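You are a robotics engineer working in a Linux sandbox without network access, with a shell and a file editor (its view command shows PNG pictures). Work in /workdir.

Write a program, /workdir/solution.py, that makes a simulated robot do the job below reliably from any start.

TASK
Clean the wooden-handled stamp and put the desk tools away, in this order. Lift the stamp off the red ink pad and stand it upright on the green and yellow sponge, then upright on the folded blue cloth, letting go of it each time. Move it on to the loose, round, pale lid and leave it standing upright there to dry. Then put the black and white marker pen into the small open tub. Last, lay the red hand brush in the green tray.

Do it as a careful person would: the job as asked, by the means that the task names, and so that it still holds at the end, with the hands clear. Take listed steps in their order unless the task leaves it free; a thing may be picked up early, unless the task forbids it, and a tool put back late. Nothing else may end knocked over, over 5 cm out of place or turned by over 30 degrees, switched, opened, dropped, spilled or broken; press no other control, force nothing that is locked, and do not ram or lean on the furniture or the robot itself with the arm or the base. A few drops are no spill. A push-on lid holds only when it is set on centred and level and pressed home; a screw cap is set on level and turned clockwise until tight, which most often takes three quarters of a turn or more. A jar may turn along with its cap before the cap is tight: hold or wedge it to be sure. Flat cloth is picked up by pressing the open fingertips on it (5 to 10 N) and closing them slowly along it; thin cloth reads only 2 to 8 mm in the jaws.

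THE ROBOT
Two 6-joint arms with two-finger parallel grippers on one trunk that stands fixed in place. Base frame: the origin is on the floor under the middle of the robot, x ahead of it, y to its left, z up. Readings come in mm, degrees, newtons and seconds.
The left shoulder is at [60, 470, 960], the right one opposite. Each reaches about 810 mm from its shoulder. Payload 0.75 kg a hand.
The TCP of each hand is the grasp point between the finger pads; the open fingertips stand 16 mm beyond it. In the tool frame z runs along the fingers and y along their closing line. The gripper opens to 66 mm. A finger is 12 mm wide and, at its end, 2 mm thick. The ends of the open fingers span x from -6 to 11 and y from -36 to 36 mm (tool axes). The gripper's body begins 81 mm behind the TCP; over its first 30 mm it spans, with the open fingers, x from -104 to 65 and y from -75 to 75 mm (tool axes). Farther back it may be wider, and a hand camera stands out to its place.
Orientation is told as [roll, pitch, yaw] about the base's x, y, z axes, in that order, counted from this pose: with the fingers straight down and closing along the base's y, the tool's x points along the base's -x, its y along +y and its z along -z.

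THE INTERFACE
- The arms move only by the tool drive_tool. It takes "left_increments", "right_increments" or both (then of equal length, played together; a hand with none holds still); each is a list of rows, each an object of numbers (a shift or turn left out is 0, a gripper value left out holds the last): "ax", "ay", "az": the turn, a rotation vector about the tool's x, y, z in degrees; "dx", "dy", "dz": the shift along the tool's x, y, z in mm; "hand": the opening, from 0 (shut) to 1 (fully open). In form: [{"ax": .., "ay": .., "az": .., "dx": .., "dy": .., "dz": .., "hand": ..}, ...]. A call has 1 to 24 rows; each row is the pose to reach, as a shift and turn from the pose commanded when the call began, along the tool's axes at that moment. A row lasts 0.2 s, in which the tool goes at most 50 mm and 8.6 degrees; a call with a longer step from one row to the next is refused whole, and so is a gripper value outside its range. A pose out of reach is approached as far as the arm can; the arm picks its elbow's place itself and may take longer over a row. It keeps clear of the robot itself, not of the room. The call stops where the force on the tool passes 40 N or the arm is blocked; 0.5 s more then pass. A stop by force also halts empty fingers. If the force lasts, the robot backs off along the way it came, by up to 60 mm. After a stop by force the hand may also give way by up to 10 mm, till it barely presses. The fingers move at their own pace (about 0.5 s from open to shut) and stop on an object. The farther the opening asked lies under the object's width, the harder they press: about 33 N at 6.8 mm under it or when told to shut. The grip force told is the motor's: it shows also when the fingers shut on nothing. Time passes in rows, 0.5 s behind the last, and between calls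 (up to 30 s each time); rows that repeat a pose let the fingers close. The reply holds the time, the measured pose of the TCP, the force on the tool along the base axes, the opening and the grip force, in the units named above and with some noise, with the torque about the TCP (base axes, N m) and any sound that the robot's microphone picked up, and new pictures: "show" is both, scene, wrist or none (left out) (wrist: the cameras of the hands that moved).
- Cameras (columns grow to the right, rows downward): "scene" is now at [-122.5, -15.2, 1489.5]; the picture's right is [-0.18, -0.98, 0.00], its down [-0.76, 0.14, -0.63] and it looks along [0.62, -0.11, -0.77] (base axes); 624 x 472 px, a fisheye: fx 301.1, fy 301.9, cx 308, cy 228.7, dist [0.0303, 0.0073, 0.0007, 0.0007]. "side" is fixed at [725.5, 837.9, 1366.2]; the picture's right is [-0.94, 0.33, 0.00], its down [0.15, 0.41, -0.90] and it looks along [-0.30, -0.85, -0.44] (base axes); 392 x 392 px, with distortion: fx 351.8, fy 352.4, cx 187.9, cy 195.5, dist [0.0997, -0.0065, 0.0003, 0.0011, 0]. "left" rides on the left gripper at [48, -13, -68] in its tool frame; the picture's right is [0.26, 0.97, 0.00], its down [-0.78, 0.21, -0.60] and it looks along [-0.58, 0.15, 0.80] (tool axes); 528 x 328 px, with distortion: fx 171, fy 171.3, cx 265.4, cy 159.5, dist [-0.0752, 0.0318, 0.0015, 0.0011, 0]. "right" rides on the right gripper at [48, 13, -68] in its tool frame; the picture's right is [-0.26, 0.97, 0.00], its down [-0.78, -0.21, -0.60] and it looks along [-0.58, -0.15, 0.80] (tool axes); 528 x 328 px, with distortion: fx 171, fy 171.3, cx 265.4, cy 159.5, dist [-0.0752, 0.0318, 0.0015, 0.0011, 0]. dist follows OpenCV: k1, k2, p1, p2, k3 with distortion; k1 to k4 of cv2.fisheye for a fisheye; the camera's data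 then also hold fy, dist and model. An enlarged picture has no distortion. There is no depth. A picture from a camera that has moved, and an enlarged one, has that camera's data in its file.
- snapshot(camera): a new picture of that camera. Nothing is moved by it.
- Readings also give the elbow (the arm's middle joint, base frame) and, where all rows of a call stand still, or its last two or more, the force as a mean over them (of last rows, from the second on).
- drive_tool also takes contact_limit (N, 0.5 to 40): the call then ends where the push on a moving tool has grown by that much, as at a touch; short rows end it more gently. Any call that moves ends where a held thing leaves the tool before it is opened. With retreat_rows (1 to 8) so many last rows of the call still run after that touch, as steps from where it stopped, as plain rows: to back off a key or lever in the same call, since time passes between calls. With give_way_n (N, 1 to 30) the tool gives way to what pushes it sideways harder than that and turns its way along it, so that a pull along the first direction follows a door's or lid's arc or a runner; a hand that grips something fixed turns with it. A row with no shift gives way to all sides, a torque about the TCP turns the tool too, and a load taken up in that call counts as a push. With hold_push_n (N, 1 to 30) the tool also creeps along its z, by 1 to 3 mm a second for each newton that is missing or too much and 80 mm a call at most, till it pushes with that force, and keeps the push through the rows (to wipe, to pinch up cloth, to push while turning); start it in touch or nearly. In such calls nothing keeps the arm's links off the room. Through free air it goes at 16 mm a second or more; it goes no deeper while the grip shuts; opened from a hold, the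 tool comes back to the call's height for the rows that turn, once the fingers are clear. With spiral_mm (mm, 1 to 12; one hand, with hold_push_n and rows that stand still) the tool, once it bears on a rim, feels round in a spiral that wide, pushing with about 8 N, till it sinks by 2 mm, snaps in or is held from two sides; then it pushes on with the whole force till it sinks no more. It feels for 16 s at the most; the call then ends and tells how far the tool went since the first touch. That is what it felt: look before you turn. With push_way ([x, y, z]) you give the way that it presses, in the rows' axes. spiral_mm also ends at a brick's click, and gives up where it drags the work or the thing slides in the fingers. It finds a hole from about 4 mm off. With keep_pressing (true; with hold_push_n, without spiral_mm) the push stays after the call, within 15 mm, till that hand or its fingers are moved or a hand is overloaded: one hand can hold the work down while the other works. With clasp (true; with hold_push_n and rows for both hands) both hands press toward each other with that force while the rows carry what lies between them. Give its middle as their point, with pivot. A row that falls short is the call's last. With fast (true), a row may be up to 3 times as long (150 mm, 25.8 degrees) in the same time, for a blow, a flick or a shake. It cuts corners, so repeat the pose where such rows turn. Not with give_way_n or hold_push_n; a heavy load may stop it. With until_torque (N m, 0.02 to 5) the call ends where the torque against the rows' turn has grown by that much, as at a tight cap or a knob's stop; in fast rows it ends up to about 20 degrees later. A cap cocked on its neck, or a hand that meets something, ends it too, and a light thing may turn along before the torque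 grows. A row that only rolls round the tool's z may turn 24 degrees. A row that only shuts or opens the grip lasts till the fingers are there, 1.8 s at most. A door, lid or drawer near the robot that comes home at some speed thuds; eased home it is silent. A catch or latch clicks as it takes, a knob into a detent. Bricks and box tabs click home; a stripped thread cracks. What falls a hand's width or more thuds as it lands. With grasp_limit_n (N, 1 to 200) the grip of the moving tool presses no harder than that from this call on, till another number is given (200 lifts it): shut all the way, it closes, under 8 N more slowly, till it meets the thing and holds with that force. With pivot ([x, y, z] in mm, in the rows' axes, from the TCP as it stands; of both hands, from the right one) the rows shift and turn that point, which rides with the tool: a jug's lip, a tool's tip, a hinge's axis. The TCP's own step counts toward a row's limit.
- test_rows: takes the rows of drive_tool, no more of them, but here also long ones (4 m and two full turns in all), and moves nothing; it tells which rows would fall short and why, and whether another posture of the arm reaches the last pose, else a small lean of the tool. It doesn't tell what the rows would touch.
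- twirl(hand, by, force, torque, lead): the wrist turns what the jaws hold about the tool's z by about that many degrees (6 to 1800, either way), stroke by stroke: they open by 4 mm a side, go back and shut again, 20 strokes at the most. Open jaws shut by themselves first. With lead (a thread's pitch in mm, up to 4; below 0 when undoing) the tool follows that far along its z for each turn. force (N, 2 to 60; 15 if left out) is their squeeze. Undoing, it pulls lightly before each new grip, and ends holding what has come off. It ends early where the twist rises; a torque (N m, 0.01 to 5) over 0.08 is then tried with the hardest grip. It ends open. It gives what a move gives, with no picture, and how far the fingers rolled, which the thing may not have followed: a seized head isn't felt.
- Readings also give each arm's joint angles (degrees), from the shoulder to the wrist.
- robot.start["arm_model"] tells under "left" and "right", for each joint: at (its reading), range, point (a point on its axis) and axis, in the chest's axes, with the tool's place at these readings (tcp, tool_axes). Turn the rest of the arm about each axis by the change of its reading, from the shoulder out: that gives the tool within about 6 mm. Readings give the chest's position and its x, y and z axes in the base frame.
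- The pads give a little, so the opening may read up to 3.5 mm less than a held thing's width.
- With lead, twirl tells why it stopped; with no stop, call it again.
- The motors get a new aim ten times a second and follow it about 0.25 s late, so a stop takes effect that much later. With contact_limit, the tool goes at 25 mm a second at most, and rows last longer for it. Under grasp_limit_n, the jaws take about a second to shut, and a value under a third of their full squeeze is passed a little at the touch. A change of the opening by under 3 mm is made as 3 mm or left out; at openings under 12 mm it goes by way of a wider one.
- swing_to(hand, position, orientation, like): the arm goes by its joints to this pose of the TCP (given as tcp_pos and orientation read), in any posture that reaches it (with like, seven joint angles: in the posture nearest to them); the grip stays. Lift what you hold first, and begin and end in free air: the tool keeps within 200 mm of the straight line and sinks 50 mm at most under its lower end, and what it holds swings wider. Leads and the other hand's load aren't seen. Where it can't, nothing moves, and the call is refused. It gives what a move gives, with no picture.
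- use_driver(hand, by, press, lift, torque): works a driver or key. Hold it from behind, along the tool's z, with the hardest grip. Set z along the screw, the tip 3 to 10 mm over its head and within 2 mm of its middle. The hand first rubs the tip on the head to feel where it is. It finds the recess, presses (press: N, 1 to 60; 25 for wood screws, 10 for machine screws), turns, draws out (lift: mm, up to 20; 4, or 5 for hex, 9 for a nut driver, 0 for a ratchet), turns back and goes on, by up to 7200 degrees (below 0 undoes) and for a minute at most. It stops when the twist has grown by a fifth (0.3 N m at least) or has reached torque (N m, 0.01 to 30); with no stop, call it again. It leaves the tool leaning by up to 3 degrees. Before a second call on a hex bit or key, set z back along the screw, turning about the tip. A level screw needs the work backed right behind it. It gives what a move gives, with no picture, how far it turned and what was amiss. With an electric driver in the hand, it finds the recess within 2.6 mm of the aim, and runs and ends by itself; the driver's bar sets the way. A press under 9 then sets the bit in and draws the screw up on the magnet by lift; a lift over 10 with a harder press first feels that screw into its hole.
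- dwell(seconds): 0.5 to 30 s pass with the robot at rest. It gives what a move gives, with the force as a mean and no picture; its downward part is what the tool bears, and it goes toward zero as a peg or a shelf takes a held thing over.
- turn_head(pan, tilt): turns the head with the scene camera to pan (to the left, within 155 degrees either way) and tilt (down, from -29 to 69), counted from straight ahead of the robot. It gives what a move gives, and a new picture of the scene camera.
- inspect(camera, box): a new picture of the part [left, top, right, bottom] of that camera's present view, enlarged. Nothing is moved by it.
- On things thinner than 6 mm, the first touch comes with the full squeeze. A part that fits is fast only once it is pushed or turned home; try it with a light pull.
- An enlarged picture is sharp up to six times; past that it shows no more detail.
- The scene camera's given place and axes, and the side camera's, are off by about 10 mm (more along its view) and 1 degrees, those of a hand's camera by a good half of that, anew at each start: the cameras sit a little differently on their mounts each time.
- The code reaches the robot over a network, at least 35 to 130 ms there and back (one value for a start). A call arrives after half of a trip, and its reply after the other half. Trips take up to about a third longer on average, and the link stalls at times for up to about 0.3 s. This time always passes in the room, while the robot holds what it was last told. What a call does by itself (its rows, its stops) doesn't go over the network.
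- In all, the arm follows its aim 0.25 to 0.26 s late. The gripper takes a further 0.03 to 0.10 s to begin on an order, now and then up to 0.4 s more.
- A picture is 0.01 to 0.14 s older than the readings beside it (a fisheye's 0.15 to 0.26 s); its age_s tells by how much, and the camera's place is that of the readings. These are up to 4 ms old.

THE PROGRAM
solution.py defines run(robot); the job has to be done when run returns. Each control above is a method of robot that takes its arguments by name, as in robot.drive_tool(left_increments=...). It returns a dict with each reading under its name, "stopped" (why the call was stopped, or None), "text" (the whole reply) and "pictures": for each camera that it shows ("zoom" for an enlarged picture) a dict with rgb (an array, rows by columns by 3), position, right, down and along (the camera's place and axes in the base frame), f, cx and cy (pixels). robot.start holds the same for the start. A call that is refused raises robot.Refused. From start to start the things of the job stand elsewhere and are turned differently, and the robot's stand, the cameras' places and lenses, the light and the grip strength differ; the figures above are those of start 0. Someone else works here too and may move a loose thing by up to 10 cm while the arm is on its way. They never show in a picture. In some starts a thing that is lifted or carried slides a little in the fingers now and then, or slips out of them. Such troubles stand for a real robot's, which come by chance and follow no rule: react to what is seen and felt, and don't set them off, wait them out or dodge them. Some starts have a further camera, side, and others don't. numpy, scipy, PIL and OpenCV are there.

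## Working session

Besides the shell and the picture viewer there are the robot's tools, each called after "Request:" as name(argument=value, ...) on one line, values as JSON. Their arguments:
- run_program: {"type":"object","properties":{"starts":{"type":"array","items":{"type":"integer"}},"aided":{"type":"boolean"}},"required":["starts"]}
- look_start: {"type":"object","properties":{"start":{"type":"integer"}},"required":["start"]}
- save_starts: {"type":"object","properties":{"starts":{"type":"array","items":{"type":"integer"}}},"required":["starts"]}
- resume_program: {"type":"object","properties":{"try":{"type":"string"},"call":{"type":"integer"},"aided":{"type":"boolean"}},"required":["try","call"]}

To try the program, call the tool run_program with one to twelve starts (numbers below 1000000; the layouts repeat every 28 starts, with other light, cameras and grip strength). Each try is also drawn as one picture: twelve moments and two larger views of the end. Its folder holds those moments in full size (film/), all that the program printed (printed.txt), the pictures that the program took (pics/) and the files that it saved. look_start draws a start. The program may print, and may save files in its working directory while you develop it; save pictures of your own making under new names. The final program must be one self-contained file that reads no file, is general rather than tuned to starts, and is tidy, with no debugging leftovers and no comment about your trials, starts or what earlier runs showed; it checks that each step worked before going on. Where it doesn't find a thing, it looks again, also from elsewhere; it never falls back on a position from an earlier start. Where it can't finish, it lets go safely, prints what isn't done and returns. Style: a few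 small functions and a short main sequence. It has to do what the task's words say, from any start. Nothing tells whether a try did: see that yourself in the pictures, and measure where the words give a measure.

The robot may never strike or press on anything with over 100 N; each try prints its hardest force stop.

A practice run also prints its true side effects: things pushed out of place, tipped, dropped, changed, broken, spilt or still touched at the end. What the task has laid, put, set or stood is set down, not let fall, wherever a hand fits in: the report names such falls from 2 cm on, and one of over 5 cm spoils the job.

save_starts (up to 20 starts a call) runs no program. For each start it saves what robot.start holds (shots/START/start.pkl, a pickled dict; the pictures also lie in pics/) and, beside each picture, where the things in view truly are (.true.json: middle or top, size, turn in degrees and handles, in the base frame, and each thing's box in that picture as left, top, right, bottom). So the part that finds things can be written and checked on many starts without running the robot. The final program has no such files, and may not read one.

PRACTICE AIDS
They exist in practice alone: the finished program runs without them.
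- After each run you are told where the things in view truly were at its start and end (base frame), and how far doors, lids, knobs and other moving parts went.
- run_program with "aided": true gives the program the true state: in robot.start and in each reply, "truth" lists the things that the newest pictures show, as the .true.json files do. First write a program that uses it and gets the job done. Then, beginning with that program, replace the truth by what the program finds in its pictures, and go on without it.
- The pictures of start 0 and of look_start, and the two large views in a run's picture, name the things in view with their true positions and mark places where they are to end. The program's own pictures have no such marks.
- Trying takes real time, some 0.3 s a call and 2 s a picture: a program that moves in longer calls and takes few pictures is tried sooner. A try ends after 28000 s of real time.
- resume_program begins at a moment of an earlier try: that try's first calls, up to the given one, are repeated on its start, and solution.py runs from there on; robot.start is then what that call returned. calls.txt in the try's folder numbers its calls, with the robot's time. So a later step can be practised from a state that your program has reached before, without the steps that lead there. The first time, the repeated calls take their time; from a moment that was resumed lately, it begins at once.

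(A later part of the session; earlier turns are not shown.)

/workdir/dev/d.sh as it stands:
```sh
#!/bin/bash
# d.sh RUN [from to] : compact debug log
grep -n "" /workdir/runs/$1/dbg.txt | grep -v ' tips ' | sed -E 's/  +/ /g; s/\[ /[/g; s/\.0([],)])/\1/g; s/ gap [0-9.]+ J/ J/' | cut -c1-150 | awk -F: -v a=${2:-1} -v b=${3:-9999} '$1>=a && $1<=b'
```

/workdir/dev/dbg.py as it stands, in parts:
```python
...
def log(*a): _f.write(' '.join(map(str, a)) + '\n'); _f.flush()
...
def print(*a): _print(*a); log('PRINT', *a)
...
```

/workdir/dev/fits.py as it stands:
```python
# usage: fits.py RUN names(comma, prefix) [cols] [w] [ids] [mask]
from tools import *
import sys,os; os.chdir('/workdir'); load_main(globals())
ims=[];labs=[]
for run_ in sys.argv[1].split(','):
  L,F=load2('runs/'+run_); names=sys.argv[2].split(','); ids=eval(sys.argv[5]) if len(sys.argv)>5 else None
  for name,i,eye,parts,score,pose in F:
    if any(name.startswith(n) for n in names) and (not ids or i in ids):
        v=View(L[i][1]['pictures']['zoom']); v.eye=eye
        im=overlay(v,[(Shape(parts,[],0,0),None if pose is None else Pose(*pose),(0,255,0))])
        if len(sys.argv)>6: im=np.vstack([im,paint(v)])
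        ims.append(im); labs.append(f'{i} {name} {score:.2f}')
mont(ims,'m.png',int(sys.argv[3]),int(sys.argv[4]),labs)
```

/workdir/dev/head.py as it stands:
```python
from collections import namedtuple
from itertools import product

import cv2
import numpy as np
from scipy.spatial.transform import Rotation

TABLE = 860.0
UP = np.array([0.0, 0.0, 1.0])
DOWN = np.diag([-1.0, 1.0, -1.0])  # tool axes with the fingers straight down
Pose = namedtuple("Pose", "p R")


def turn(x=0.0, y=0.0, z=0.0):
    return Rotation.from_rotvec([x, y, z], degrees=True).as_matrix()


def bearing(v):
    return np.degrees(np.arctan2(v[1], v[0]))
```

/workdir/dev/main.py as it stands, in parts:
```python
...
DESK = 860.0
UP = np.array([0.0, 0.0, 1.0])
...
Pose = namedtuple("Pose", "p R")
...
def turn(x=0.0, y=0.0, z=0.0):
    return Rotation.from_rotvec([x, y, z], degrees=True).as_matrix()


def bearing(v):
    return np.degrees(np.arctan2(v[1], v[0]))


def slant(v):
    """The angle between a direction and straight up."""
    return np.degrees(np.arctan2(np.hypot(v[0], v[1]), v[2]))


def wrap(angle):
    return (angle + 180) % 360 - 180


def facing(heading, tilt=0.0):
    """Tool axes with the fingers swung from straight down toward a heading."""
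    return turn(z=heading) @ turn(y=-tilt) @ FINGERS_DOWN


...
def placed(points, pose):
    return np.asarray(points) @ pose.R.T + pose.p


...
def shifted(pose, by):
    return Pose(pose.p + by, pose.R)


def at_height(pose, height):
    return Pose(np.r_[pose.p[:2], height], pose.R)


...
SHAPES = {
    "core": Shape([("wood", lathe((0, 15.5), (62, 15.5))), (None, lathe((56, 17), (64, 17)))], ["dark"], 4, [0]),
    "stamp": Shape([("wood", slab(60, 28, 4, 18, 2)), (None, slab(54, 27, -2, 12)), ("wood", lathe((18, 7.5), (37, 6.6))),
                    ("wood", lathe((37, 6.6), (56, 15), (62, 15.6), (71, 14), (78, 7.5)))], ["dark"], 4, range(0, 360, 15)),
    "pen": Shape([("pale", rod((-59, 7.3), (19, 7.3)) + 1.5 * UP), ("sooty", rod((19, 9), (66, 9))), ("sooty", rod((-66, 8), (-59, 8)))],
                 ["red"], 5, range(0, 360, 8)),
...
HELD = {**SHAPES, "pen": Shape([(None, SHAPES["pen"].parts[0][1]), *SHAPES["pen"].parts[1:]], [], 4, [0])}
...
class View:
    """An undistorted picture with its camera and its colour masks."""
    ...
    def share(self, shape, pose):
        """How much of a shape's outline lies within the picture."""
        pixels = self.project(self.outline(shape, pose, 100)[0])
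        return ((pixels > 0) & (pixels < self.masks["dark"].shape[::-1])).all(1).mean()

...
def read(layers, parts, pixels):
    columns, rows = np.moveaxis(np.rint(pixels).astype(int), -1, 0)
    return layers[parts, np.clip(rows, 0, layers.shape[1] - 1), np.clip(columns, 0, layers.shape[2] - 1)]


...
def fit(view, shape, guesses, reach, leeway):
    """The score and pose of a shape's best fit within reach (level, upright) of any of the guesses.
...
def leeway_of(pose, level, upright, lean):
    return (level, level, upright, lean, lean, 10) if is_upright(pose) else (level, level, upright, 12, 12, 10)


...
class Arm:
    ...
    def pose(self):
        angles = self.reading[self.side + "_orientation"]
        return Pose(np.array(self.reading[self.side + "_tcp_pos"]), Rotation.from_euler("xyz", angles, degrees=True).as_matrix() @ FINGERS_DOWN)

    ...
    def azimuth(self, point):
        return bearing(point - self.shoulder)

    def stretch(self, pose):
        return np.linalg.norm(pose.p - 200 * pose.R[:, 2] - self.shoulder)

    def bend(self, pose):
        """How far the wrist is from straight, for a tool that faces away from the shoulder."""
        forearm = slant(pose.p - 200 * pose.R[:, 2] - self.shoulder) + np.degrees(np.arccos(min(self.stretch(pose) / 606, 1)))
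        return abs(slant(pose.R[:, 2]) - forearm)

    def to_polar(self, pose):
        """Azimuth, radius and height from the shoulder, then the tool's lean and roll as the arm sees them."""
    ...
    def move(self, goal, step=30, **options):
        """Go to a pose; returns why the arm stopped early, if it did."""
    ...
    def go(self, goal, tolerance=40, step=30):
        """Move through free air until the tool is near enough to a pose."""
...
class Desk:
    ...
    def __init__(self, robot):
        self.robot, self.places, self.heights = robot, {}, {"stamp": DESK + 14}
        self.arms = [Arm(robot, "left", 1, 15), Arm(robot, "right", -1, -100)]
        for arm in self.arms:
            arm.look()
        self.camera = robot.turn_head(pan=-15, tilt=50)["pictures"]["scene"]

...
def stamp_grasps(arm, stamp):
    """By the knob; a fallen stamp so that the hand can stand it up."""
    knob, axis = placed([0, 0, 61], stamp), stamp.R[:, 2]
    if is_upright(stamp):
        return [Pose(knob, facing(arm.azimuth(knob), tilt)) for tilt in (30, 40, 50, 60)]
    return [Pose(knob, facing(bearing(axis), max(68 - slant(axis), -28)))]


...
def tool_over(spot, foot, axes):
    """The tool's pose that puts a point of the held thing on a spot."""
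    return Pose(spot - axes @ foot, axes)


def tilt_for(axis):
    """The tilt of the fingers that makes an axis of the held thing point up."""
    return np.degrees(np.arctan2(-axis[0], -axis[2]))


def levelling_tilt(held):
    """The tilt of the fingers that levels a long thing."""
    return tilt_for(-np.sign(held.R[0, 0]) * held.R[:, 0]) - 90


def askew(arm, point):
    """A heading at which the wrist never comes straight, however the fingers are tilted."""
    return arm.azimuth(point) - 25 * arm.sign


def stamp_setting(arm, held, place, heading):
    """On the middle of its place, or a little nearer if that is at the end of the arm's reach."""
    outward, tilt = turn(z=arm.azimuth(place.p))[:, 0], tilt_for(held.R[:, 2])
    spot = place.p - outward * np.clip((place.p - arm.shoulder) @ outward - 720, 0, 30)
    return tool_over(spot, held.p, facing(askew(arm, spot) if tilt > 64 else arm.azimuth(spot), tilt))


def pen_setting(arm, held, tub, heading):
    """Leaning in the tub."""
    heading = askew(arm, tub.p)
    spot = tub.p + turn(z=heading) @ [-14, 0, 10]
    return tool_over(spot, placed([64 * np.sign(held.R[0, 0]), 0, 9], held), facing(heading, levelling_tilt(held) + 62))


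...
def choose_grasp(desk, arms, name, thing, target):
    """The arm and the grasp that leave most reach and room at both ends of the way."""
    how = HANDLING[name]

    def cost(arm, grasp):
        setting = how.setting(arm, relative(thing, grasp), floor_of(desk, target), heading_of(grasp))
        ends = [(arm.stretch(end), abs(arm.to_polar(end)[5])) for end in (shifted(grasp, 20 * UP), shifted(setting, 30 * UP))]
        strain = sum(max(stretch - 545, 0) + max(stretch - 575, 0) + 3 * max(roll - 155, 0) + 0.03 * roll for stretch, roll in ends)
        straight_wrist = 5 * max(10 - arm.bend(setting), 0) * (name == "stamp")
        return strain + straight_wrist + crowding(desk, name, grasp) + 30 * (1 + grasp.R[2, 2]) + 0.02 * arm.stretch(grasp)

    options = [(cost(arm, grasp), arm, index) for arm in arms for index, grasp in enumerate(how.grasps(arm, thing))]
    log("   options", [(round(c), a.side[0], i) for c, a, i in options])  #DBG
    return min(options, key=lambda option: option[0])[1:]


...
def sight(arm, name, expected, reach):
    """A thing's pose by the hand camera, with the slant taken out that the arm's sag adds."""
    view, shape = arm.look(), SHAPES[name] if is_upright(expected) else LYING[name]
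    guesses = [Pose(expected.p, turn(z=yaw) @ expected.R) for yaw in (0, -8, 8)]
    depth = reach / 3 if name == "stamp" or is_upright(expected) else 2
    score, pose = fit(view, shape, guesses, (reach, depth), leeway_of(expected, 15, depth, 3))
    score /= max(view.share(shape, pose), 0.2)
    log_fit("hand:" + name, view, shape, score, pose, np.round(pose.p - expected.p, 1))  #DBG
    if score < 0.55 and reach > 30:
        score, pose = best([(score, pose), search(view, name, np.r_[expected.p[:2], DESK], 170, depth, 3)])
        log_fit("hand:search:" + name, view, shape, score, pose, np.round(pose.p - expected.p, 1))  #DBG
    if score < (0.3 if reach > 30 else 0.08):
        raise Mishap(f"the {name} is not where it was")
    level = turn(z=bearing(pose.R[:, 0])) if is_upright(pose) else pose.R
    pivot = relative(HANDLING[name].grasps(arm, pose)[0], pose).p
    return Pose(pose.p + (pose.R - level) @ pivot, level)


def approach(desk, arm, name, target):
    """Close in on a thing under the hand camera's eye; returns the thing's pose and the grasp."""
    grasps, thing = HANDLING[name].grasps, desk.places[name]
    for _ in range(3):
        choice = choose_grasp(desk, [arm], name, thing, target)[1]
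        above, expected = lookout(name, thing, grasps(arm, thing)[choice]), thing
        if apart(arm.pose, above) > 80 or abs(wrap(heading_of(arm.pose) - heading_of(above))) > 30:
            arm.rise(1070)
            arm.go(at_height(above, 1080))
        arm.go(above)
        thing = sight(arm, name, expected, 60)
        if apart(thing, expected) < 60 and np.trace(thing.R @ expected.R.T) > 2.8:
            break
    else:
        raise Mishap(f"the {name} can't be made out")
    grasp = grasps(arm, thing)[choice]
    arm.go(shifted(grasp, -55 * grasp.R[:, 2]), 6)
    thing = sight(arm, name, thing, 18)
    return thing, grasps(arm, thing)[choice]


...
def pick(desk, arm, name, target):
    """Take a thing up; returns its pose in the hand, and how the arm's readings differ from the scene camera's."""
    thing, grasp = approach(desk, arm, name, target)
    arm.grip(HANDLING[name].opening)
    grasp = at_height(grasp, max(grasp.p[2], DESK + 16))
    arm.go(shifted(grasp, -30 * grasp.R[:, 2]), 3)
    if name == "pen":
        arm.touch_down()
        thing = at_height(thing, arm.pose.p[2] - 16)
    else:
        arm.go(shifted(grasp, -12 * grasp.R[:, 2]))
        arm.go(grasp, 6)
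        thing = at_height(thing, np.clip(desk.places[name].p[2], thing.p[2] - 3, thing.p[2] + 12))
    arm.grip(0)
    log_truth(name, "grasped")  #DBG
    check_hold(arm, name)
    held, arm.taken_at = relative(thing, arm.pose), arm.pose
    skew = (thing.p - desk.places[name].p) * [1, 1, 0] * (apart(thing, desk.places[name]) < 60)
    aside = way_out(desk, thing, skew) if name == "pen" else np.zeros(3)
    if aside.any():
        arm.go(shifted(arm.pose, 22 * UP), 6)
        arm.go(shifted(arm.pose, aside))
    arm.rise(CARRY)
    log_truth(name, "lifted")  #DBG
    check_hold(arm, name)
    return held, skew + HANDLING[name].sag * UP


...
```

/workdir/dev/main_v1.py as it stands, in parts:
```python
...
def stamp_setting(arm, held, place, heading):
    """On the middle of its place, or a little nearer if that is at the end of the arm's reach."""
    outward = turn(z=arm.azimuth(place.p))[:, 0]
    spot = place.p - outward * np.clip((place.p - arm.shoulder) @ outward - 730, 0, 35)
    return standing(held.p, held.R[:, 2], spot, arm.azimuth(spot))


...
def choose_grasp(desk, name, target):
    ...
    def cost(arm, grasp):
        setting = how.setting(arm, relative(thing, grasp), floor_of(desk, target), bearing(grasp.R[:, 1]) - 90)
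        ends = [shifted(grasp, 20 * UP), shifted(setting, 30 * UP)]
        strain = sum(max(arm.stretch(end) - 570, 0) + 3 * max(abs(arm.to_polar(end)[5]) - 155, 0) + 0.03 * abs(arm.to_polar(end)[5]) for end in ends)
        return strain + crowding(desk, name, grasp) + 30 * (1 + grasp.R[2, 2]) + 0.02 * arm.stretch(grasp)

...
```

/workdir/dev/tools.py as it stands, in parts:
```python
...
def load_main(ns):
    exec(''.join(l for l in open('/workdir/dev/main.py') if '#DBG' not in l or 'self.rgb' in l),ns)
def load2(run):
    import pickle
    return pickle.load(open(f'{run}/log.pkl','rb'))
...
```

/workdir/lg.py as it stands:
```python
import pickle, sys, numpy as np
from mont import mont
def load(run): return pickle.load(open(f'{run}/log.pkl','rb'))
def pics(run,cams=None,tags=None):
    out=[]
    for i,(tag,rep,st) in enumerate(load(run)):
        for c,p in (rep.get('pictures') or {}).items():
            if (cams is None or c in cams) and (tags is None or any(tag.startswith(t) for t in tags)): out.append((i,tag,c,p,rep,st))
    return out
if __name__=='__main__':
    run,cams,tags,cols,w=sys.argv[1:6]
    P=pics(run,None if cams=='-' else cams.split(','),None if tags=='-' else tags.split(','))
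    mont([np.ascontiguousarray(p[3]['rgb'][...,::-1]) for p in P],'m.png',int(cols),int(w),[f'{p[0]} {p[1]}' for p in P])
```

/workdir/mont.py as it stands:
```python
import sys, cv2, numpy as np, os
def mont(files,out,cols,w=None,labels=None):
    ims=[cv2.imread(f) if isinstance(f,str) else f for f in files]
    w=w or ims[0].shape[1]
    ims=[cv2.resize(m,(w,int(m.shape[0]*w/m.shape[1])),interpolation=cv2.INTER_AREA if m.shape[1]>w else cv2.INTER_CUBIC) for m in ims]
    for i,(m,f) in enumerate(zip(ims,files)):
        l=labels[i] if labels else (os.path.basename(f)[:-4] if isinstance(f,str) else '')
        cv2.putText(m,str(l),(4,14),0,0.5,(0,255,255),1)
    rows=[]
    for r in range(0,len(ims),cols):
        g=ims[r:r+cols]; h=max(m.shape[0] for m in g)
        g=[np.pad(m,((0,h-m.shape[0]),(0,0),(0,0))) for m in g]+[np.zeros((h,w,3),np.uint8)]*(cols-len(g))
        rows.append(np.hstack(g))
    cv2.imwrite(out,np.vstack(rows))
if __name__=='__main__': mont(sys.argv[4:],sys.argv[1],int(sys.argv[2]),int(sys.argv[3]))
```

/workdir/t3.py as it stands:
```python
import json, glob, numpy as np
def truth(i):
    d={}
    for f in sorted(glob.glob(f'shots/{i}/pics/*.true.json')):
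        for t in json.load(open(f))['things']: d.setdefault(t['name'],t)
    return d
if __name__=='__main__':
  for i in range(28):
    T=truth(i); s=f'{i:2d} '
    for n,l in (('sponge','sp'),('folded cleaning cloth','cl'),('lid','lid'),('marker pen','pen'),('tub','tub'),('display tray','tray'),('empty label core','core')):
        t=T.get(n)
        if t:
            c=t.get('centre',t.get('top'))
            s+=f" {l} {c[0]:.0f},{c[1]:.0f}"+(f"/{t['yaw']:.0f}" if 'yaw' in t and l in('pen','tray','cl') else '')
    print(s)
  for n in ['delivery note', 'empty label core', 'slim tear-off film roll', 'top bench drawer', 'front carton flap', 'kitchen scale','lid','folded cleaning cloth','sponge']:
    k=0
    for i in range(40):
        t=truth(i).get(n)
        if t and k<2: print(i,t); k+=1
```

```bash
cd /workdir && cat > dev/t_pg.py <<'E'
import pickle,glob,sys,numpy as np,re
for pat in sys.argv[1:]:
  for r in sorted(glob.glob(f'/workdir/runs/{pat}_*')):
    L,F=pickle.load(open(r+'/log.pkl','rb'))
    for i,l in enumerate(L):
        if l[0]!='drive_tool': continue
        k=[k for k in l[2] if 'incr' in k][0]; h=k.split('_')[0]; rows=l[2][k]
        if rows[0].get('hand')==0 and 10<l[1][h+'_finger_gap']<20:
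            a=L[i-1][1]; b=l[1]; t=[t for t in b.get('truth',[]) if t['name']=='marker pen']
            print(r.split('/')[-1],h[0],'F',np.round(a[h+'_ft_force']).astype(int),np.round(b[h+'_ft_force']).astype(int),'dp',np.round(np.subtract(b[h+'_tcp_pos'],a[h+'_tcp_pos']),1),'gap',b[h+'_finger_gap'],'r %.0f'%np.hypot(b[h+'_tcp_pos'][0]-60,b[h+'_tcp_pos'][1]-(470 if h=='left' else -470)),'STOP' if b['stopped'] else '')
E
python3 dev/t_pg.py 014 018 019
```

```text
014_start0 r F [ 7  7 11] [4 6 7] dp [-1.9  2.7 -0.6] gap 16.5 r 543 
014_start11 r F [0 0 6] [-1 -4  6] dp [ 1.1 -1.8 -0.2] gap 19.0 r 429 
014_start14 r F [-2 -4  7] [2 0 9] dp [ 1.2 -0.4 -0.1] gap 19.1 r 334 
014_start16 r F [0 3 7] [-4 -9  1] dp [-0.5 -1.   0.1] gap 19.2 r 418 
014_start17 r F [ 0 -1 11] [-1 -6  6] dp [ 2.3 -2.   0. ] gap 19.0 r 363 
014_start18 r F [0 1 9] [3 0 7] dp [ 0.1 -0.1 -0.1] gap 15.6 r 309 
014_start19 r F [0 0 8] [-3 -6  6] dp [-2.2  0.3 -0.4] gap 15.7 r 429 
014_start19 r F [1 3 8] [-4 -6  5] dp [-0.4 -0.1 -0.1] gap 18.5 r 405 
014_start36 r F [1 2 9] [-5 -6  4] dp [ 0.7 -0.1  0. ] gap 18.9 r 513 
014_start4 r F [ 0  0 10] [0 1 8] dp [0.3 0.5 0. ] gap 15.5 r 366 
018_start1 r F [ 2  1 10] [ 0 -1  6] dp [ 0.1  0.1 -0.1] gap 18.7 r 378 
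018_start13 r F [ 1  0 11] [ 2  0 11] dp [ 0.4 -0.4  0. ] gap 18.6 r 304 
018_start15 r F [ 0 -1  9] [3 0 8] dp [ 1.4 -0.5 -0.1] gap 15.8 r 387 
018_start2 r F [ 3 -2 12] [-2  0 21] dp [-1.3  0.1  0.1] gap 18.3 r 181 
018_start20 r F [ 0 -1  7] [-4 -5  3] dp [ 0.2 -0.7 -0.2] gap 16.9 r 389 
018_start5 r F [1 1 7] [-1  0  5] dp [-0.8 -0.3 -0.3] gap 19.2 r 355 
018_start6 r F [ 0 -1 11] [ 2  2 10] dp [ 4.2 -1.  -0.3] gap 18.4 r 395 
018_start9 r F [0 0 9] [0 0 6] dp [0.1 0.3 0. ] gap 19.1 r 371 
019_start50 r F [1 0 9] [-2 -2  4] dp [-0.4  0.4  0. ] gap 18.9 r 258 
019_start51 r F [ 0 -1 15] [ 4  5 -2] dp [-1.6 -5.9 -0.4] gap 16.8 r 299 STOP
019_start52 r F [0 1 3] [1 0 4] dp [-0.8 -0.4 -0.1] gap 15.6 r 281 
019_start53 r F [ 0  0 11] [-1 -5  8] dp [-0.1 -0.5  0. ] gap 18.4 r 382 
019_start54 r F [ 2  2 11] [ 3  6 10] dp [ 0.4  0.7 -0.7] gap 18.7 r 457 
019_start55 r F [-1 -2  8] [ 4  8 14] dp [ 0.8  0.5 -0.1] gap 15.6 r 448 
019_start57 r F [1 1 9] [1 1 8] dp [ 0.1  0.1 -0.2] gap 19.2 r 376 
019_start69 r F [0 0 8] [0 0 6] dp [-0.5  0.2  0.1] gap 18.5 r 304 
019_start70 r F [0 0 9] [0 0 6] dp [ 0.2 -0.1 -0.1] gap 18.9 r 335 
```

```bash
cd /workdir && python3 - <<'E'
import pickle
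s=pickle.load(open('shots/1/start.pkl','rb'))
m=s['arm_model']['left']
print({k:(v if k!='joints' else None) for k,v in m.items()} if isinstance(m,dict) else '')
for j in (m['joints'] if isinstance(m,dict) and 'joints' in m else m): print(j)
E
grep -n "options\|==" runs/019_start55/dbg.txt | sed -n 7,14p | cut -c1-200; n=$(grep -n 'PRINT stamp to' runs/019_start55/dbg.txt | cut -d: -f1); dev/d.sh 019_start55 $((n+28)) $((n+50)); cat dev/t_plan.py | head -40
```

```text
{'at': [0.08, -19.22, 0.0, 90.86, -0.07, 108.86, 0.1], 'range': [[-175.0, 175.0], [-104.0, 70.0], [0.0, 0.0], [2.0, 178.0], [-175.0, 175.0], [-105.0, 126.0], [-175.0, 175.0]], 'point': [[60.0, 470.0, -48.1], [60.0, 470.0, 0.0], [60.0, 470.0, 0.0], [17.5, 470.1, 302.9], [207.3, 469.8, 365.9], [302.2, 469.7, 397.4], [301.3, 469.8, 292.6]], 'axis': [[0.0, 0.0, -1.0], [0.0014, 1.0, 0.0], [0.0, 0.0, 0.0], [0.0014, 1.0, 0.0], [-0.9491, 0.0013, -0.315], [0.001, 1.0, 0.0011], [0.0087, -0.0011, 1.0]], 'slides': [False, False, False, False, False, False, False], 'tcp': [300.5, 469.9, 197.6], 'tool_axes': [[-1.0, -0.0015, 0.0079], [-0.0015, 1.0, 0.0011], [-0.0079, 0.0011, -1.0]]}
at
range
point
axis
slides
tcp
tool_axes
111:   options [(134, 'l', 0), (70, 'l', 1), (68, 'l', 2), (26, 'l', 3), (162, 'r', 0), (99, 'r', 1), (69, 'r', 2), (26, 'r', 3)]
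112:== stamp lid left
113:   options [(134, 'l', 0), (70, 'l', 1), (68, 'l', 2), (26, 'l', 3)]
152:   options [(142, 'l', 0), (79, 'l', 1), (72, 'l', 2), (26, 'l', 3), (172, 'r', 0), (109, 'r', 1), (75, 'r', 2), (31, 'r', 3)]
153:== stamp lid left
154:   options [(142, 'l', 0), (79, 'l', 1), (72, 'l', 2), (26, 'l', 3)]
204:   options [(190, 'l', 0), (298, 'l', 1), (40, 'r', 0), (49, 'r', 1)]
205:== pen tub right
164: m#116 go<pick l t=159 [550 22 953] e [1. -0.8 0.1] [0 0 0] F [-14 14 1] J [42 34 80 1 6 -1]
165: m#117 go<pick l t=160 [560 13 943] e [-0.8 0.6 -1. ] [0 0 0] F [-16 15 0] J [42 37 76 0 7 -1]
166: m#118 go<pick l t=161 [568 4 939] e [0.3 -0.8 0.6] [0 0 0] F [-17 15 0] J [42 40 72 0 8 0]
167: grip 0 gap 27.8
168: truth grasped stamp ([573, 16, 920], -80, 1)
169: m#120 rise<pick l t=163 [568 4 994] e [-0.6 -0.1 -30.5] [2 2 0] F [-2 2 -10] J [43 37 66 -1 20 1]
170: m#121 rise<pick l t=165 [568 4 1025] e [0.2 -0.4 -0.2] [0 0 0] F [-1 1 -9] J [43 36 62 -1 25 1]
171: truth lifted stamp ([570, 14, 1006], -81, 2)
172: m#122 go<line_up l t=168 [274 11 1035] e [-0. 0. 10.1] [-1 -2 0] F [6 -14 -1] J [65 0 115 -16 3 15]
173: m#123 go<line_up l t=169 [272 11 1034] e [-2.1 -0.5 55. ] [-2 -2 0] F [0 -6 4] J [65 0 116 -20 1 19]
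174: m#124 go<line_up l t=170 [274 13 982] e [-0.2 1.4 3.7] [0 0 0] F [2 -2 6] J [65 5 120 -1 -6 1]
175: fit#125 lid 0.63 ([294, 19, 860], 0) ([290, 19, 865], -90, 0)
176: fit#125 held:stamp 0.43 ([288, 21, 918], 77) [-6.3 1.2 -0. ] [0. -0. 1.] ([281, 22, 962], -102, 1)
177: m#126 rise<line_up l t=172 [273 15 978] e [-0.9 2.4 -21.3] [2 1 0] F [-1 2 -10] J [65 5 120 -2 -3 2]
178: m#127 rise<line_up l t=173 [273 16 997] e [0. 0.5 -1.8] [0 0 0] F [0 2 -11] J [65 3 118 -2 1 2]
179: m#128 go<line_up l t=174 [279 11 1009] e [-1.2 0.9 10.6] [-1 0 0] F [-3 9 -2] J [64 3 117 -7 -1 7]
180: m#129 go<line_up l t=175 [284 5 991] e [3.6 -5. 12.3] [-1 -1 0] F [0 -3 6] J [64 6 118 -13 -6 12]
181: m#130 go<line_up l t=176 [281 11 979] e [0.4 1.4 0.6] [0 0 0] F [2 -3 7] J [64 6 119 -12 -6 11]
182: fit#131 lid 0.63 ([294, 19, 860], -1) ([290, 19, 865], -90, 0)
183: fit#131 held:stamp 0.44 ([295, 20, 915], 77) [0.2 -0.3 -0. ] [0. -0. 1.] ([287, 20, 959], -102, 1)
184: truth hover stamp ([287, 20, 959], -102, 1)
185: m#132 go<put l t=178 [281 10 956] e [1.1 -0.4 0. ] [0 0 0] F [2 -3 7] J [64 9 121 -6 -10 6]
186: m#133 put<transfer l t=181 [281 8 929] e [0. 0. 0.] [0 0 0] F [1 0 10] J [64 13 122 -3 -17 3]
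import sys; sys.path.insert(0,'/workdir/dev')
from tools import *
from t3 import truth
exec(open('/workdir/dev/head.py').read()+open('/workdir/dev/vis.py').read())
ims=[]
for i in range(28):
    T=truth(i); im=np.full((330,480,3),235,np.uint8)
    if 'small bowl cover tub' not in T and 'tub' in T: T['small bowl cover tub']=T['tub']
    px=lambda P:np.c_[(480-P[:,1])*0.38,(900-P[:,0])*0.38]
    for n,c in dict(tray=(0,200,0),cloth=(255,100,0),sponge=(0,120,0),lid=(200,200,0),tub=(150,120,0),pen=(0,0,0),brush=(0,0,255),stamp=(0,130,200)).items():
        if NAMES[n] not in T: continue
        try: P=true_pose(T,n,globals())
        except Exception as e:
            t=T[NAMES[n]]; q=t.get('centre',t.get('top')); P=Pose(np.array([q[0],q[1],860.]),turn(z=(t.get('yaw') or 0)+180*(n=='brush')))
        for col,pts in SHAPES[n].parts:
            h=cv2.convexHull(px(pts@P.R.T+P.p).astype(np.float32))
            cv2.polylines(im,[np.round(h*8).astype(np.int32)],True,c,1,cv2.LINE_AA,3)
            if n=='pen' and col=='dark': cv2.fillPoly(im,[np.round(h*8).astype(np.int32)],c,cv2.LINE_AA,3)
    for y in(470,-470): cv2.circle(im,tuple(px(np.array([[60,y]]))[0].astype(int).tolist()),4,(0,0,0),-1)
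    cv2.putText(im,str(i),(200,20),0,0.7,(0,0,0),2); im[0]=0; im[:,0]=0
    ims.append(im)
mont(ims,'/workdir/m.png',5,400,['']*len(ims))
```

```bash
cd /workdir/dev && cat > t_close.py <<'E'
from tools import *
import os,glob; os.chdir('/workdir'); load_main(globals())
ims=[];labs=[]
for r in sorted(glob.glob('runs/01[3489]_start*')):
    L,F=load2(r); H=[f for f in F if f[0] in('hand:pen','hand:search:pen')]; n=0
    for a,b in zip(H,H[1:]):
        if not(0<b[1]-a[1]<5) or b[0]!='hand:pen' or b[2][2]>1020: continue
        n+=1
        if n>2: break
        v=View(L[b[1]][1]['pictures']['zoom']); v.eye=b[2]; e=Pose(*a[5]); e=Pose(e.p,turn(z=bearing(e.R[:,0])))
        h=L[b[1]][2]['camera']; tcp=np.array(L[b[1]-1][1][h+'_tcp_pos']); end=np.sign((tcp-e.p)@e.R[:,0]); out=f'{r[5:]:12s} end {end:+.0f}'; shapes=[]
        for sh in (SHAPES['pen'],HELD['pen']):
            guesses=[Pose(e.p, turn(z=yaw) @ e.R) for yaw in (0,-8,8)]
            s,p=fit(v,sh,guesses,(18,6),leeway_of(e,15,6,3)); s/=max(v.share(sh,p),0.2)
            d=(placed([43*end,0,9],p)-placed([43*end,0,9],e))@e.R
            out+=f' | {s:5.2f} {np.round(d).astype(int)} yaw {wrap(bearing(p.R[:,0])-bearing(e.R[:,0])):.0f}'.ljust(32)
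        print(out)
E
python3 t_close.py
```

```text
013_start0   end +1 |  0.86 [ 1 -2  4] yaw 0        |  0.68 [ 1 -3  6] yaw 0       
013_start10  end +1 |  0.97 [ -5  -4 -10] yaw -1    |  0.95 [ -4  -4 -12] yaw -0   
013_start12  end +1 |  0.89 [-3  5  0] yaw -1       |  0.79 [-3  5 -1] yaw -1      
013_start3   end +1 |  0.97 [-5  4 -2] yaw 0        |  0.96 [-4  4 -6] yaw 0       
013_start7   end -1 |  0.43 [ -1  15 -16] yaw -0    |  0.15 [-3  9  5] yaw -0      
013_start7   end -1 |  0.67 [ 15  20 -12] yaw -3    |  0.02 [ 6  0 -4] yaw -10     
013_start8   end +1 | -0.97 [-15   9   5] yaw -8    | -0.72 [15 23  4] yaw 8       
013_start8   end +1 |  0.96 [8 3 1] yaw 0           |  0.96 [7 3 3] yaw 1          
014_start0   end +1 | -0.95 [-19  -4   5] yaw 8     | -0.47 [16 11  4] yaw 9       
014_start0   end +1 |  0.97 [ 4  2 -1] yaw -0       |  0.95 [4 2 1] yaw -1         
014_start11  end +1 |  0.72 [ 0 -1 10] yaw 1        |  0.62 [ 0 -1  8] yaw 1       
014_start14  end +1 |  0.88 [ 5 -6 -4] yaw -0       |  0.95 [ 4 -6 -4] yaw 1       
014_start16  end +1 |  0.60 [-6  2  5] yaw 1        |  0.13 [-4 -2 -1] yaw -7      
014_start17  end +1 |  0.89 [2 7 3] yaw 0           |  0.94 [ 7  7 -4] yaw 1       
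014_start18  end -1 |  0.82 [-3 -3  2] yaw -0       |  0.34 [-2 -2  5] yaw -0      
014_start19  end -1 |  0.89 [ 1  0 -1] yaw -0       |  0.53 [2 0 1] yaw -1         
014_start19  end +1 |  0.96 [ 1  4 11] yaw -1       |  0.95 [2 4 7] yaw -2         
014_start36  end +1 |  0.91 [ 5  5 -2] yaw -0       |  0.84 [ 4  4 -1] yaw 2       
014_start4   end -1 |  0.37 [-1  0  5] yaw -1       |  0.64 [-1  0  4] yaw -0      
018_start1   end +1 |  0.75 [2 3 0] yaw -1          |  0.52 [2 3 2] yaw 1          
018_start13  end +1 |  0.95 [4 6 0] yaw 0           |  0.94 [ 5  6 -2] yaw 0       
018_start15  end -1 |  0.55 [-1  3 -3] yaw 1        |  0.52 [2 5 3] yaw 4          
018_start2   end +1 |  0.97 [ 3 -6 -3] yaw 1        |  0.98 [ 3 -6 -4] yaw -0      
018_start20  end +1 |  0.98 [-4 -1 -4] yaw -0       |  0.95 [-3 -1 -5] yaw 0       
018_start5   end +1 |  0.97 [ 6 -4  1] yaw 0        |  0.95 [ 6 -5  0] yaw 1       
018_start6   end +1 |  0.97 [ 2 -1  2] yaw 0        |  0.98 [ 3 -2  0] yaw 2       
018_start9   end +1 |  0.94 [-10  -2   1] yaw -0    |  0.93 [-8 -2 -2] yaw -0      
019_start49  end -1 | -0.04 [17  0  0] yaw -3       | -0.37 [ 1  0 -4] yaw -0      
019_start49  end -1 |  0.04 [17 -1  2] yaw 0        | -0.19 [-10  -3   6] yaw -8   
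019_start50  end +1 |  0.95 [ 5  8 -1] yaw -1       |  0.90 [2 7 4] yaw 1          
019_start51  end -1 |  0.21 [16  2 -2] yaw 1        |  0.02 [3 2 5] yaw -0         
019_start52  end -1 |  0.60 [-10   1 -15] yaw -1    |  0.22 [-1 -2  2] yaw -7      
019_start53  end +1 |  0.77 [ 2 -1  5] yaw -0       |  0.68 [ 1 -1  7] yaw -1      
019_start54  end +1 |  0.39 [9 5 2] yaw -1          |  0.27 [8 6 7] yaw 2          
019_start55  end -1 |  0.88 [-3  2 -1] yaw 1        |  0.49 [-3  2  1] yaw 0       
019_start57  end +1 |  0.77 [1 4 1] yaw -2          |  0.56 [0 4 4] yaw -0         
019_start69  end +1 |  0.95 [ 7  7 -5] yaw 1        |  0.94 [ 6  7 -4] yaw 0       
019_start70  end +1 |  0.91 [ 5 -4 -2] yaw -0       |  0.99 [ 6 -4 -3] yaw 1       
```

```bash
cd /workdir && dev/d.sh 013_start7 | grep 'fit#[0-9]* \(hand:\(search:\)\?\)\?pen [0-9-]\|PRINT\|truth.*pen\|STOP' | head -20; python3 dev/fits.py 013_start7 "hand:pen" 4 330 "None" mask
```

```text
6: fit#7 pen 0.70 ([322, -273, 860], 175) ([315, -267, 869], 177, 0)
160: fit#113 pen 0.76 ([327, -274, 860], 175) ([315, -267, 869], 177, 0)
168: fit#117 hand:pen 0.76 ([303, -244, 856], 173) [-24.4 29.4 -3.8] ([315, -267, 869], 177, 0)
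171: fit#119 hand:pen 0.42 ([302, -259, 841], 173) [-0.8 -14.7 -15. ] ([315, -267, 869], 177, 0)
177: truth grasped pen ([315, -267, 869], 178, 0)
178: STOP stopped in row 6 (right hand): the held thing left the tool; the commanded pose is now the measured one
181: truth lifted pen ([329, -286, 870], -180, 54)
182:PRINT pen to tub: the pen is not in the hand
189: fit#134 pen 0.71 ([338, -292, 860], 179) ([329, -286, 870], -180, 54)
197: fit#139 hand:pen 0.72 ([324, -261, 850], 177) [-13.8 30.9 -10.1] ([329, -286, 870], -180, 54)
200: fit#141 hand:pen 0.70 ([308, -278, 839], 174) [-16.6 -16.7 -10.6] ([329, -286, 870], -180, 54)
210: truth grasped pen ([329, -285, 870], -179, 56)
213: truth lifted pen ([330, -285, 1017], 178, 54)
230: truth hover pen ([496, -263, 1033], -114, 74)
233: truth down pen ([490, -255, 942], -114, 77)
239: truth left pen ([517, -265, 919], -120, 131)
296:PRINT Done.
```

View /workdir/m.png

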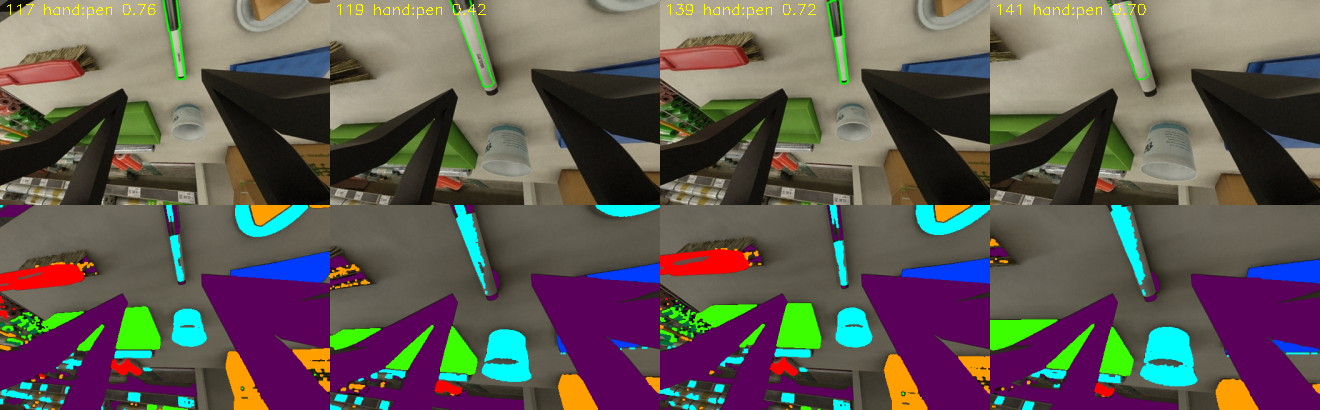

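```bash
cd /workdir/dev && cp main.py main_v4.py && python3 - <<'E'
s=open('main.py').read()
def rep(a,b):
    global s
    assert s.count(a)==1,(a,s.count(a))
    s=s.replace(a,b)
rep('''    def bend(self, pose):
        """How far the wrist is from straight, for a tool that faces away from the shoulder."""
        forearm = slant(pose.p - 200 * pose.R[:, 2] - self.shoulder) + np.degrees(np.arccos(min(self.stretch(pose) / 606, 1)))
        return abs(slant(pose.R[:, 2]) - forearm)

''','''    def pointing(self, point, tilt, askew=18):
        """Tool axes that face away from the shoulder; askew at tilts where the wrist could come straight and lock."""
        return facing(self.azimuth(point) - askew * self.sign * (tilt > 45), tilt)

''')
rep('''[Pose(knob, facing(arm.azimuth(knob), tilt)) for tilt in (30, 40, 50, 60)]''','''[Pose(knob, arm.pointing(knob, tilt)) for tilt in (30, 40, 50, 60)]''')
rep('''def askew(arm, point):
    """A heading at which the wrist never comes straight, however the fingers are tilted."""
    return arm.azimuth(point) - 25 * arm.sign


''','')
rep('''    outward, tilt = turn(z=arm.azimuth(place.p))[:, 0], tilt_for(held.R[:, 2])
''','''    outward = turn(z=arm.azimuth(place.p))[:, 0]
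''')
rep('''facing(askew(arm, spot) if tilt > 64 else arm.azimuth(spot), tilt))''','''arm.pointing(spot, tilt_for(held.R[:, 2])))''')
rep('''    heading = askew(arm, tub.p)
    spot = tub.p + turn(z=heading) @ [-14, 0, 10]
    return tool_over(spot, placed([64 * np.sign(held.R[0, 0]), 0, 9], held), facing(heading, levelling_tilt(held) + 62))
''','''    axes = arm.pointing(tub.p, levelling_tilt(held) + 62, askew=25)
    spot = tub.p + np.cross(axes[:, 1], UP) * -14 + 10 * UP
    return tool_over(spot, placed([64 * np.sign(held.R[0, 0]), 0, 9], held), axes)
''')
rep('''        straight_wrist = 5 * max(10 - arm.bend(setting), 0) * (name == "stamp")
        return strain + straight_wrist + crowding''','''        return strain + crowding''')
rep('''    options = [(cost(arm, grasp), arm, index) for arm in arms for index, grasp in enumerate(how.grasps(arm, thing))]
''','''    options = [(cost(arm, grasp) + 70 * (desk.tried.count((name, target, arm, index)) // 2), arm, index)
               for arm in arms for index, grasp in enumerate(how.grasps(arm, thing))]
''')
rep('''"""The arm and the grasp that leave most reach and room at both ends of the way."""''','''"""The arm and the grasp that leave most reach and room at both ends of the way; another if that fails twice."""''')
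rep('''        self.robot, self.places, self.heights = robot, {}, {"stamp": DESK + 14}
''','''        self.robot, self.places, self.heights, self.tried = robot, {}, {"stamp": DESK + 14}, []
''')
rep('''    grasp = grasps(arm, thing)[choice]
    arm.go(shifted(grasp, -55''','''    desk.tried.append((name, target, arm, choice))
    grasp = grasps(arm, thing)[choice]
    arm.go(shifted(grasp, -55''')
rep("if score < (0.3 if reach > 30 else 0.08):","if score < (0.3 if reach > 30 else -0.45):  # close up, the hand's shade spoils the colours")
rep('''        thing = at_height(thing, arm.pose.p[2] - 16)
''','''        thing = at_height(thing, arm.pose.p[2] - 16)
        arm.move(shifted(arm.pose, 3 * UP))  # so that the fingertips don't scrape
''')
open('main.py','w').write(s)
E
grep -n "levelling_tilt(held) + 62" main.py; cat t_reach.py | head -30; python3 - <<'E'
import glob,re
# tilt of the fingers when setting the pen: check the askew switch at 45 degrees
import pickle,numpy as np
from scipy.spatial.transform import Rotation
for r in sorted(glob.glob('/workdir/runs/01[489]_*')):
    L,F=pickle.load(open(r+'/log.pkl','rb')); t=[]
    for f in F:
        if f[0]=='held:pen':
            R=Rotation.from_euler('xyz',L[f[1]-1][1]['right_orientation'],degrees=True).as_matrix(); t.append(round(np.degrees(np.arccos(R[2,2]))))
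    print(r[-11:],t,end='; ')
E
```

```text
548:    axes = arm.pointing(tub.p, levelling_tilt(held) + 62, askew=25)
import sys; sys.path.insert(0,'/workdir/dev')
from tools import *
import os; os.chdir('/workdir')
from t3 import truth
load_main(globals())
class R: start={}
class D: pass
def bend(arm,pose):
    w=pose.p-200*pose.R[:,2]-arm.shoulder; s=np.linalg.norm(w)
    pitch=np.degrees(np.arcsin(w[2]/s)-np.arccos(min(s/606,1)))
    fore=turn(z=bearing(w))@turn(y=-pitch)[:,0]
    return np.degrees(np.arccos(fore@pose.R[:,2]))*np.sign(fore[2]-pose.R[2,2])
def places(i):
    T=truth(i); P={}
    if 'small bowl cover tub' not in T and 'tub' in T: T['small bowl cover tub']=T['tub']
    for n in NAMES:
        if NAMES[n] not in T: continue
        try: P[n]=true_pose(T,n,globals())
        except Exception:
            t=T[NAMES[n]]; q=t.get('centre',t.get('top')); P[n]=Pose(np.array([q[0],q[1],860.+14*(n=='stamp')]),turn(z=(t.get('yaw') or 0)+180*(n=='brush')))
    return P
if __name__=='__main__':
  for i in range(28):
    d=D(); d.places=places(i); d.arms=[Arm(R,'left',1,15),Arm(R,'right',-1,-100)]; s=f'{i:2d}'
    for name,target in STEPS:
        if name not in d.places or target not in d.places: s+=' | ?'; continue
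        arm,c=choose_grasp(d,d.arms,name,d.places[name],target); how=HANDLING[name]; th=d.places[name]; g=how.grasps(arm,th)[c]
        st=how.setting(arm,relative(th,g),floor_of(d,target),bearing(g.R[:,1])-90)
        s+=f" | {arm.side[0]}{c} s{arm.stretch(g):.0f},{arm.stretch(st):.0f}"+(f" b{bend(arm,st):.0f}" if name!='brush' else '')+(f" r{arm.to_polar(g)[5]:.0f}" if name!='stamp' else '')+(f",{arm.to_polar(st)[5]:.0f}" if name=='brush' else '')
        d.places[name]=Pose(placed(relative(th,g).p,st),st.R@relative(th,g).R)
/014_start0 [73]; 014_start11 [62, 61]; 014_start14 [62, 64]; 014_start16 [62]; 014_start17 [62, 63]; 014_start18 [62, 65]; 014_start19 [62]; 014_start36 [63, 63]; /014_start4 [62, 63]; /014_start9 []; /018_start1 [62, 61]; 018_start13 [62, 65]; 018_start15 [63, 63]; /018_start2 [62, 59]; 018_start20 [62, 59]; /018_start5 [62, 61]; /018_start6 [63, 65]; /018_start9 [62, 54, 53]; 019_start49 []; 019_start50 [63]; 019_start51 [62, 49]; 019_start52 [62, 65]; 019_start53 [62]; 019_start54 [63, 65]; 019_start55 [63, 65]; 019_start57 [62, 60]; 019_start69 [63, 65]; 019_start70 [63, 60, 62, 66]; 
```

```bash
cd /workdir/dev && python3 - <<'E'
s=open('main.py').read()
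def rep(a,b):
    global s
    assert s.count(a)==1,(a,s.count(a))
    s=s.replace(a,b)
rep('''    axes = arm.pointing(tub.p, levelling_tilt(held) + 62, askew=25)
    spot = tub.p + np.cross(axes[:, 1], UP) * -14 + 10 * UP
    return tool_over(spot, placed([64 * np.sign(held.R[0, 0]), 0, 9], held), axes)
''','''    heading = arm.azimuth(tub.p) - 25 * arm.sign
    spot = tub.p + turn(z=heading) @ [-14, 0, 10]
    return tool_over(spot, placed([64 * np.sign(held.R[0, 0]), 0, 9], held), facing(heading, levelling_tilt(held) + 62))
''')
rep("def pointing(self, point, tilt, askew=18):","def pointing(self, point, tilt):")
rep("- askew * self.sign * (tilt > 45)","- 18 * self.sign * (tilt > 45)")
open('main.py','w').write(s)
E
sed -i 's/^class D: pass/class D: tried=[]/' t_reach.py; python3 t_reach.py; cd ..; dev/d.sh 019_start51 183 204; python3 dev/fits.py 019_start51 "held:pen,pen in" 4 330
```

```text
 0 | l0 s337,507 b46 | l3 s428,564 b27 | l3 s564,350 b-25 | l1 s578,541 b32 r-105 | r3 s424,574 r58,65
 1 | l0 s345,493 b44 | l1 s460,516 b33 | r0 s531,412 b33 | r1 s387,313 b-33 r62 | r0 s279,430 r73,101
 2 | l0 s369,492 b44 | l3 s413,543 b25 | r2 s525,332 b20 | r1 s215,320 b-32 r-120 | r0 s278,410 r-100,-79
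 3 | l0 s355,509 b46 | l3 s430,540 b25 | r3 s534,322 b-27 | r1 s404,432 b-29 r-29 | r2 s256,428 r-96,-79
 4 | l0 s353,517 b47 | l2 s462,534 b31 | r1 s519,370 b17 | r1 s388,353 b-31 r-78 | r0 s252,424 r71,81
 5 | l0 s367,466 b41 | l3 s385,564 b27 | l3 s564,423 b-22 | r1 s371,343 b-31 r46 | r0 s276,469 r-110,-53
 6 | l0 s284,254 b36 | l0 s254,465 b39 | l0 s465,417 b34 | r1 s405,324 b-32 r13 | r0 s239,512 r-98,-17
 7 | l1 s390,531 b37 | l3 s486,548 b25 | r0 s465,335 b29 | r0 s378,369 b-31 r-37 | r2 s291,482 r-77,-87
 8 | l3 s256,530 b24 | l3 s530,527 b23 | l3 s527,352 b-25 | r0 s464,496 b30 r-132 | r1 s348,566 r62,76
 9 | l0 s356,487 b43 | l3 s408,553 b26 | r1 s525,366 b17 | r1 s380,349 b-31 r-72 | r2 s268,434 r-61,-68
10 | l0 s304,414 b37 | l0 s414,514 b45 | l0 s514,423 b34 | r1 s462,426 b-29 r39 | r2 s359,453 r58,69
11 | l0 s277,354 b34 | l0 s354,508 b45 | l0 s508,402 b32 | r1 s450,398 b-30 r140 | r0 s258,460 r71,90
12 | l0 s304,502 b45 | l2 s448,541 b32 | l2 s541,369 b20 | r0 s530,485 b29 r-11 | r0 s288,457 r68,77
13 | l0 s427,480 b43 | r3 s530,448 b-21 | r0 s525,333 b29 | r1 s319,371 b-31 r5 | r2 s271,415 r-91,-78
14 | l0 s372,522 b48 | l2 s468,521 b29 | r0 s507,384 b31 | r1 s351,330 b-32 r27 | r2 s262,423 r-75,-102
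15 | l0 s341,473 b42 | l1 s439,511 b33 | r0 s535,417 b34 | r0 s390,381 b-30 r34 | r0 s286,422 r-109,-67
16 | l0 s298,437 b38 | l1 s403,517 b34 | l1 s517,394 b19 | r1 s437,398 b-30 r79 | r0 s248,424 r76,76
17 | l0 s371,474 b42 | l3 s394,561 b27 | r1 s525,351 b16 | r1 s383,345 b-31 r5 | r2 s257,426 r70,93
18 | l0 s410,472 b42 | r3 s549,458 b-21 | r0 s535,348 b29 | r0 s326,359 b-31 r44 | r0 s278,379 r-51,-75
19 | l0 s292,447 b39 | l0 s447,497 b43 | l0 s497,421 b34 | r0 s444,408 b-30 r29 | r0 s305,466 r48,78
20 | l0 s347,434 b38 | l3 s353,520 b23 | r1 s540,376 b17 | r1 s400,383 b-30 r-39 | r2 s253,401 r-87,-82
21 | l0 s386,518 b48 | l3 s440,564 b27 | r1 s515,336 b15 | r0 s334,318 b-32 r109 | r0 s251,437 r-79,-87
22 | l0 s383,481 b43 | l3 s402,564 b27 | r1 s540,340 b15 | r1 s280,332 b-32 r66 | r2 s341,425 r-59,-89
23 | l0 s369,490 b44 | r3 s540,475 b21 | r1 s518,353 b16 | r0 s327,336 b-32 r105 | r0 s302,455 r-88,-86
24 | l1 s385,505 b33 | l3 s460,564 b27 | r1 s518,306 b14 | r0 s297,381 b-30 r47 | r2 s298,476 r-80,-78
25 | l0 s360,477 b42 | l2 s422,541 b32 | r1 s513,362 b17 | r1 s399,314 b-33 r114 | r2 s279,453 r86,81
26 | l0 s291,381 b35 | l1 s347,507 b32 | l0 s540,419 b34 | r1 s460,413 b-30 r91 | r2 s296,423 r59,65
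27 | l0 s300,488 b44 | l3 s408,537 b24 | l3 s537,353 b-25 | r1 s406,346 b-31 r-128 | r0 s251,442 r78,69
183: fit#126 tub 0.91 ([457, -308, 860], -3) ([470, -294, 894], -156, 0)
184: fit#126 held:pen 0.82 ([504, -280, 1023], -147) [28.4 11.2 0.9] [12. -7. -4.] ([491, -268, 1040], -145, 78)
185: m#127 rise<line_up r t=167 [496 -269 1085] e [1.5 0.1 -14. ] [0 1 0] F [-5 0 -6] J [13 -4 110 61 35 -74]
186: m#128 go<line_up r t=169 [475 -276 1094] e [1.2 -1. -4.9] [0 1 0] F [1 0 -9] J [15 -6 103 35 45 -49]
187: m#129 go<line_up r t=170 [475 -275 1086] e [1.6 -0.4 7.2] [0 0 0] F [12 2 5] J [15 -6 105 36 43 -51]
188: m#130 go<line_up r t=171 [473 -274 1080] e [-0.8 0.6 1.1] [0 0 0] F [13 3 4] J [15 -6 106 37 42 -52]
189: fit#131 tub 0.89 ([457, -308, 860], -3) ([470, -294, 894], -156, 0)
190: fit#131 held:pen 0.83 ([482, -294, 1022], -144) [6.7 -1. 0. ] [2. 3. 1.] ([464, -279, 1045], -137, 66)
191: truth hover pen ([464, -279, 1045], -137, 66)
192: m#132 go<put r t=173 [466 -273 1021] e [-2. 3.3 15.5] [1 -1 0] F [2 0 10] J [15 -5 118 54 31 -71]
193: m#133 go<put r t=176 [469 -278 980] e [0.5 -1. -3.5] [0 0 0] F [1 2 5] J [15 0 121 61 28 -81]
194: truth down pen ([458, -283, 946], -138, 61)
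195: dz -3.5
196: fit#134 tub 0.68 ([442, -309, 860], -4) ([454, -295, 894], -153, 0)
197: grip 47.8 gap 47.8
198: m#136 let_go<put r t=178 [440 -308 1031] e [0.4 1.2 -18.3] [0 2 0] F [2 2 -8] J [10 -10 120 47 40 -67]
199: grip 66 gap 65.8
200: m#138 rise<let_go r t=180 [442 -309 1069] e [1.3 -0.2 -0.6] [0 0 0] F [1 2 -8] J [10 -12 114 41 45 -58]
201: truth left pen ([471, -288, 918], -150, 47)
202: truth left tub ([455, -294, 894], -153, 0)
203: m#140 park<park_arms r t=187 [13 -723 1155] e [-2.9 -1.8 -4.8] [1 -2 0] F [3 10 -11] J [-102 -16 88 2 109 -2]
204: fit#141 tub 0.84 ([443, -308, 860], -4) ([455, -294, 894], -153, 0)
```

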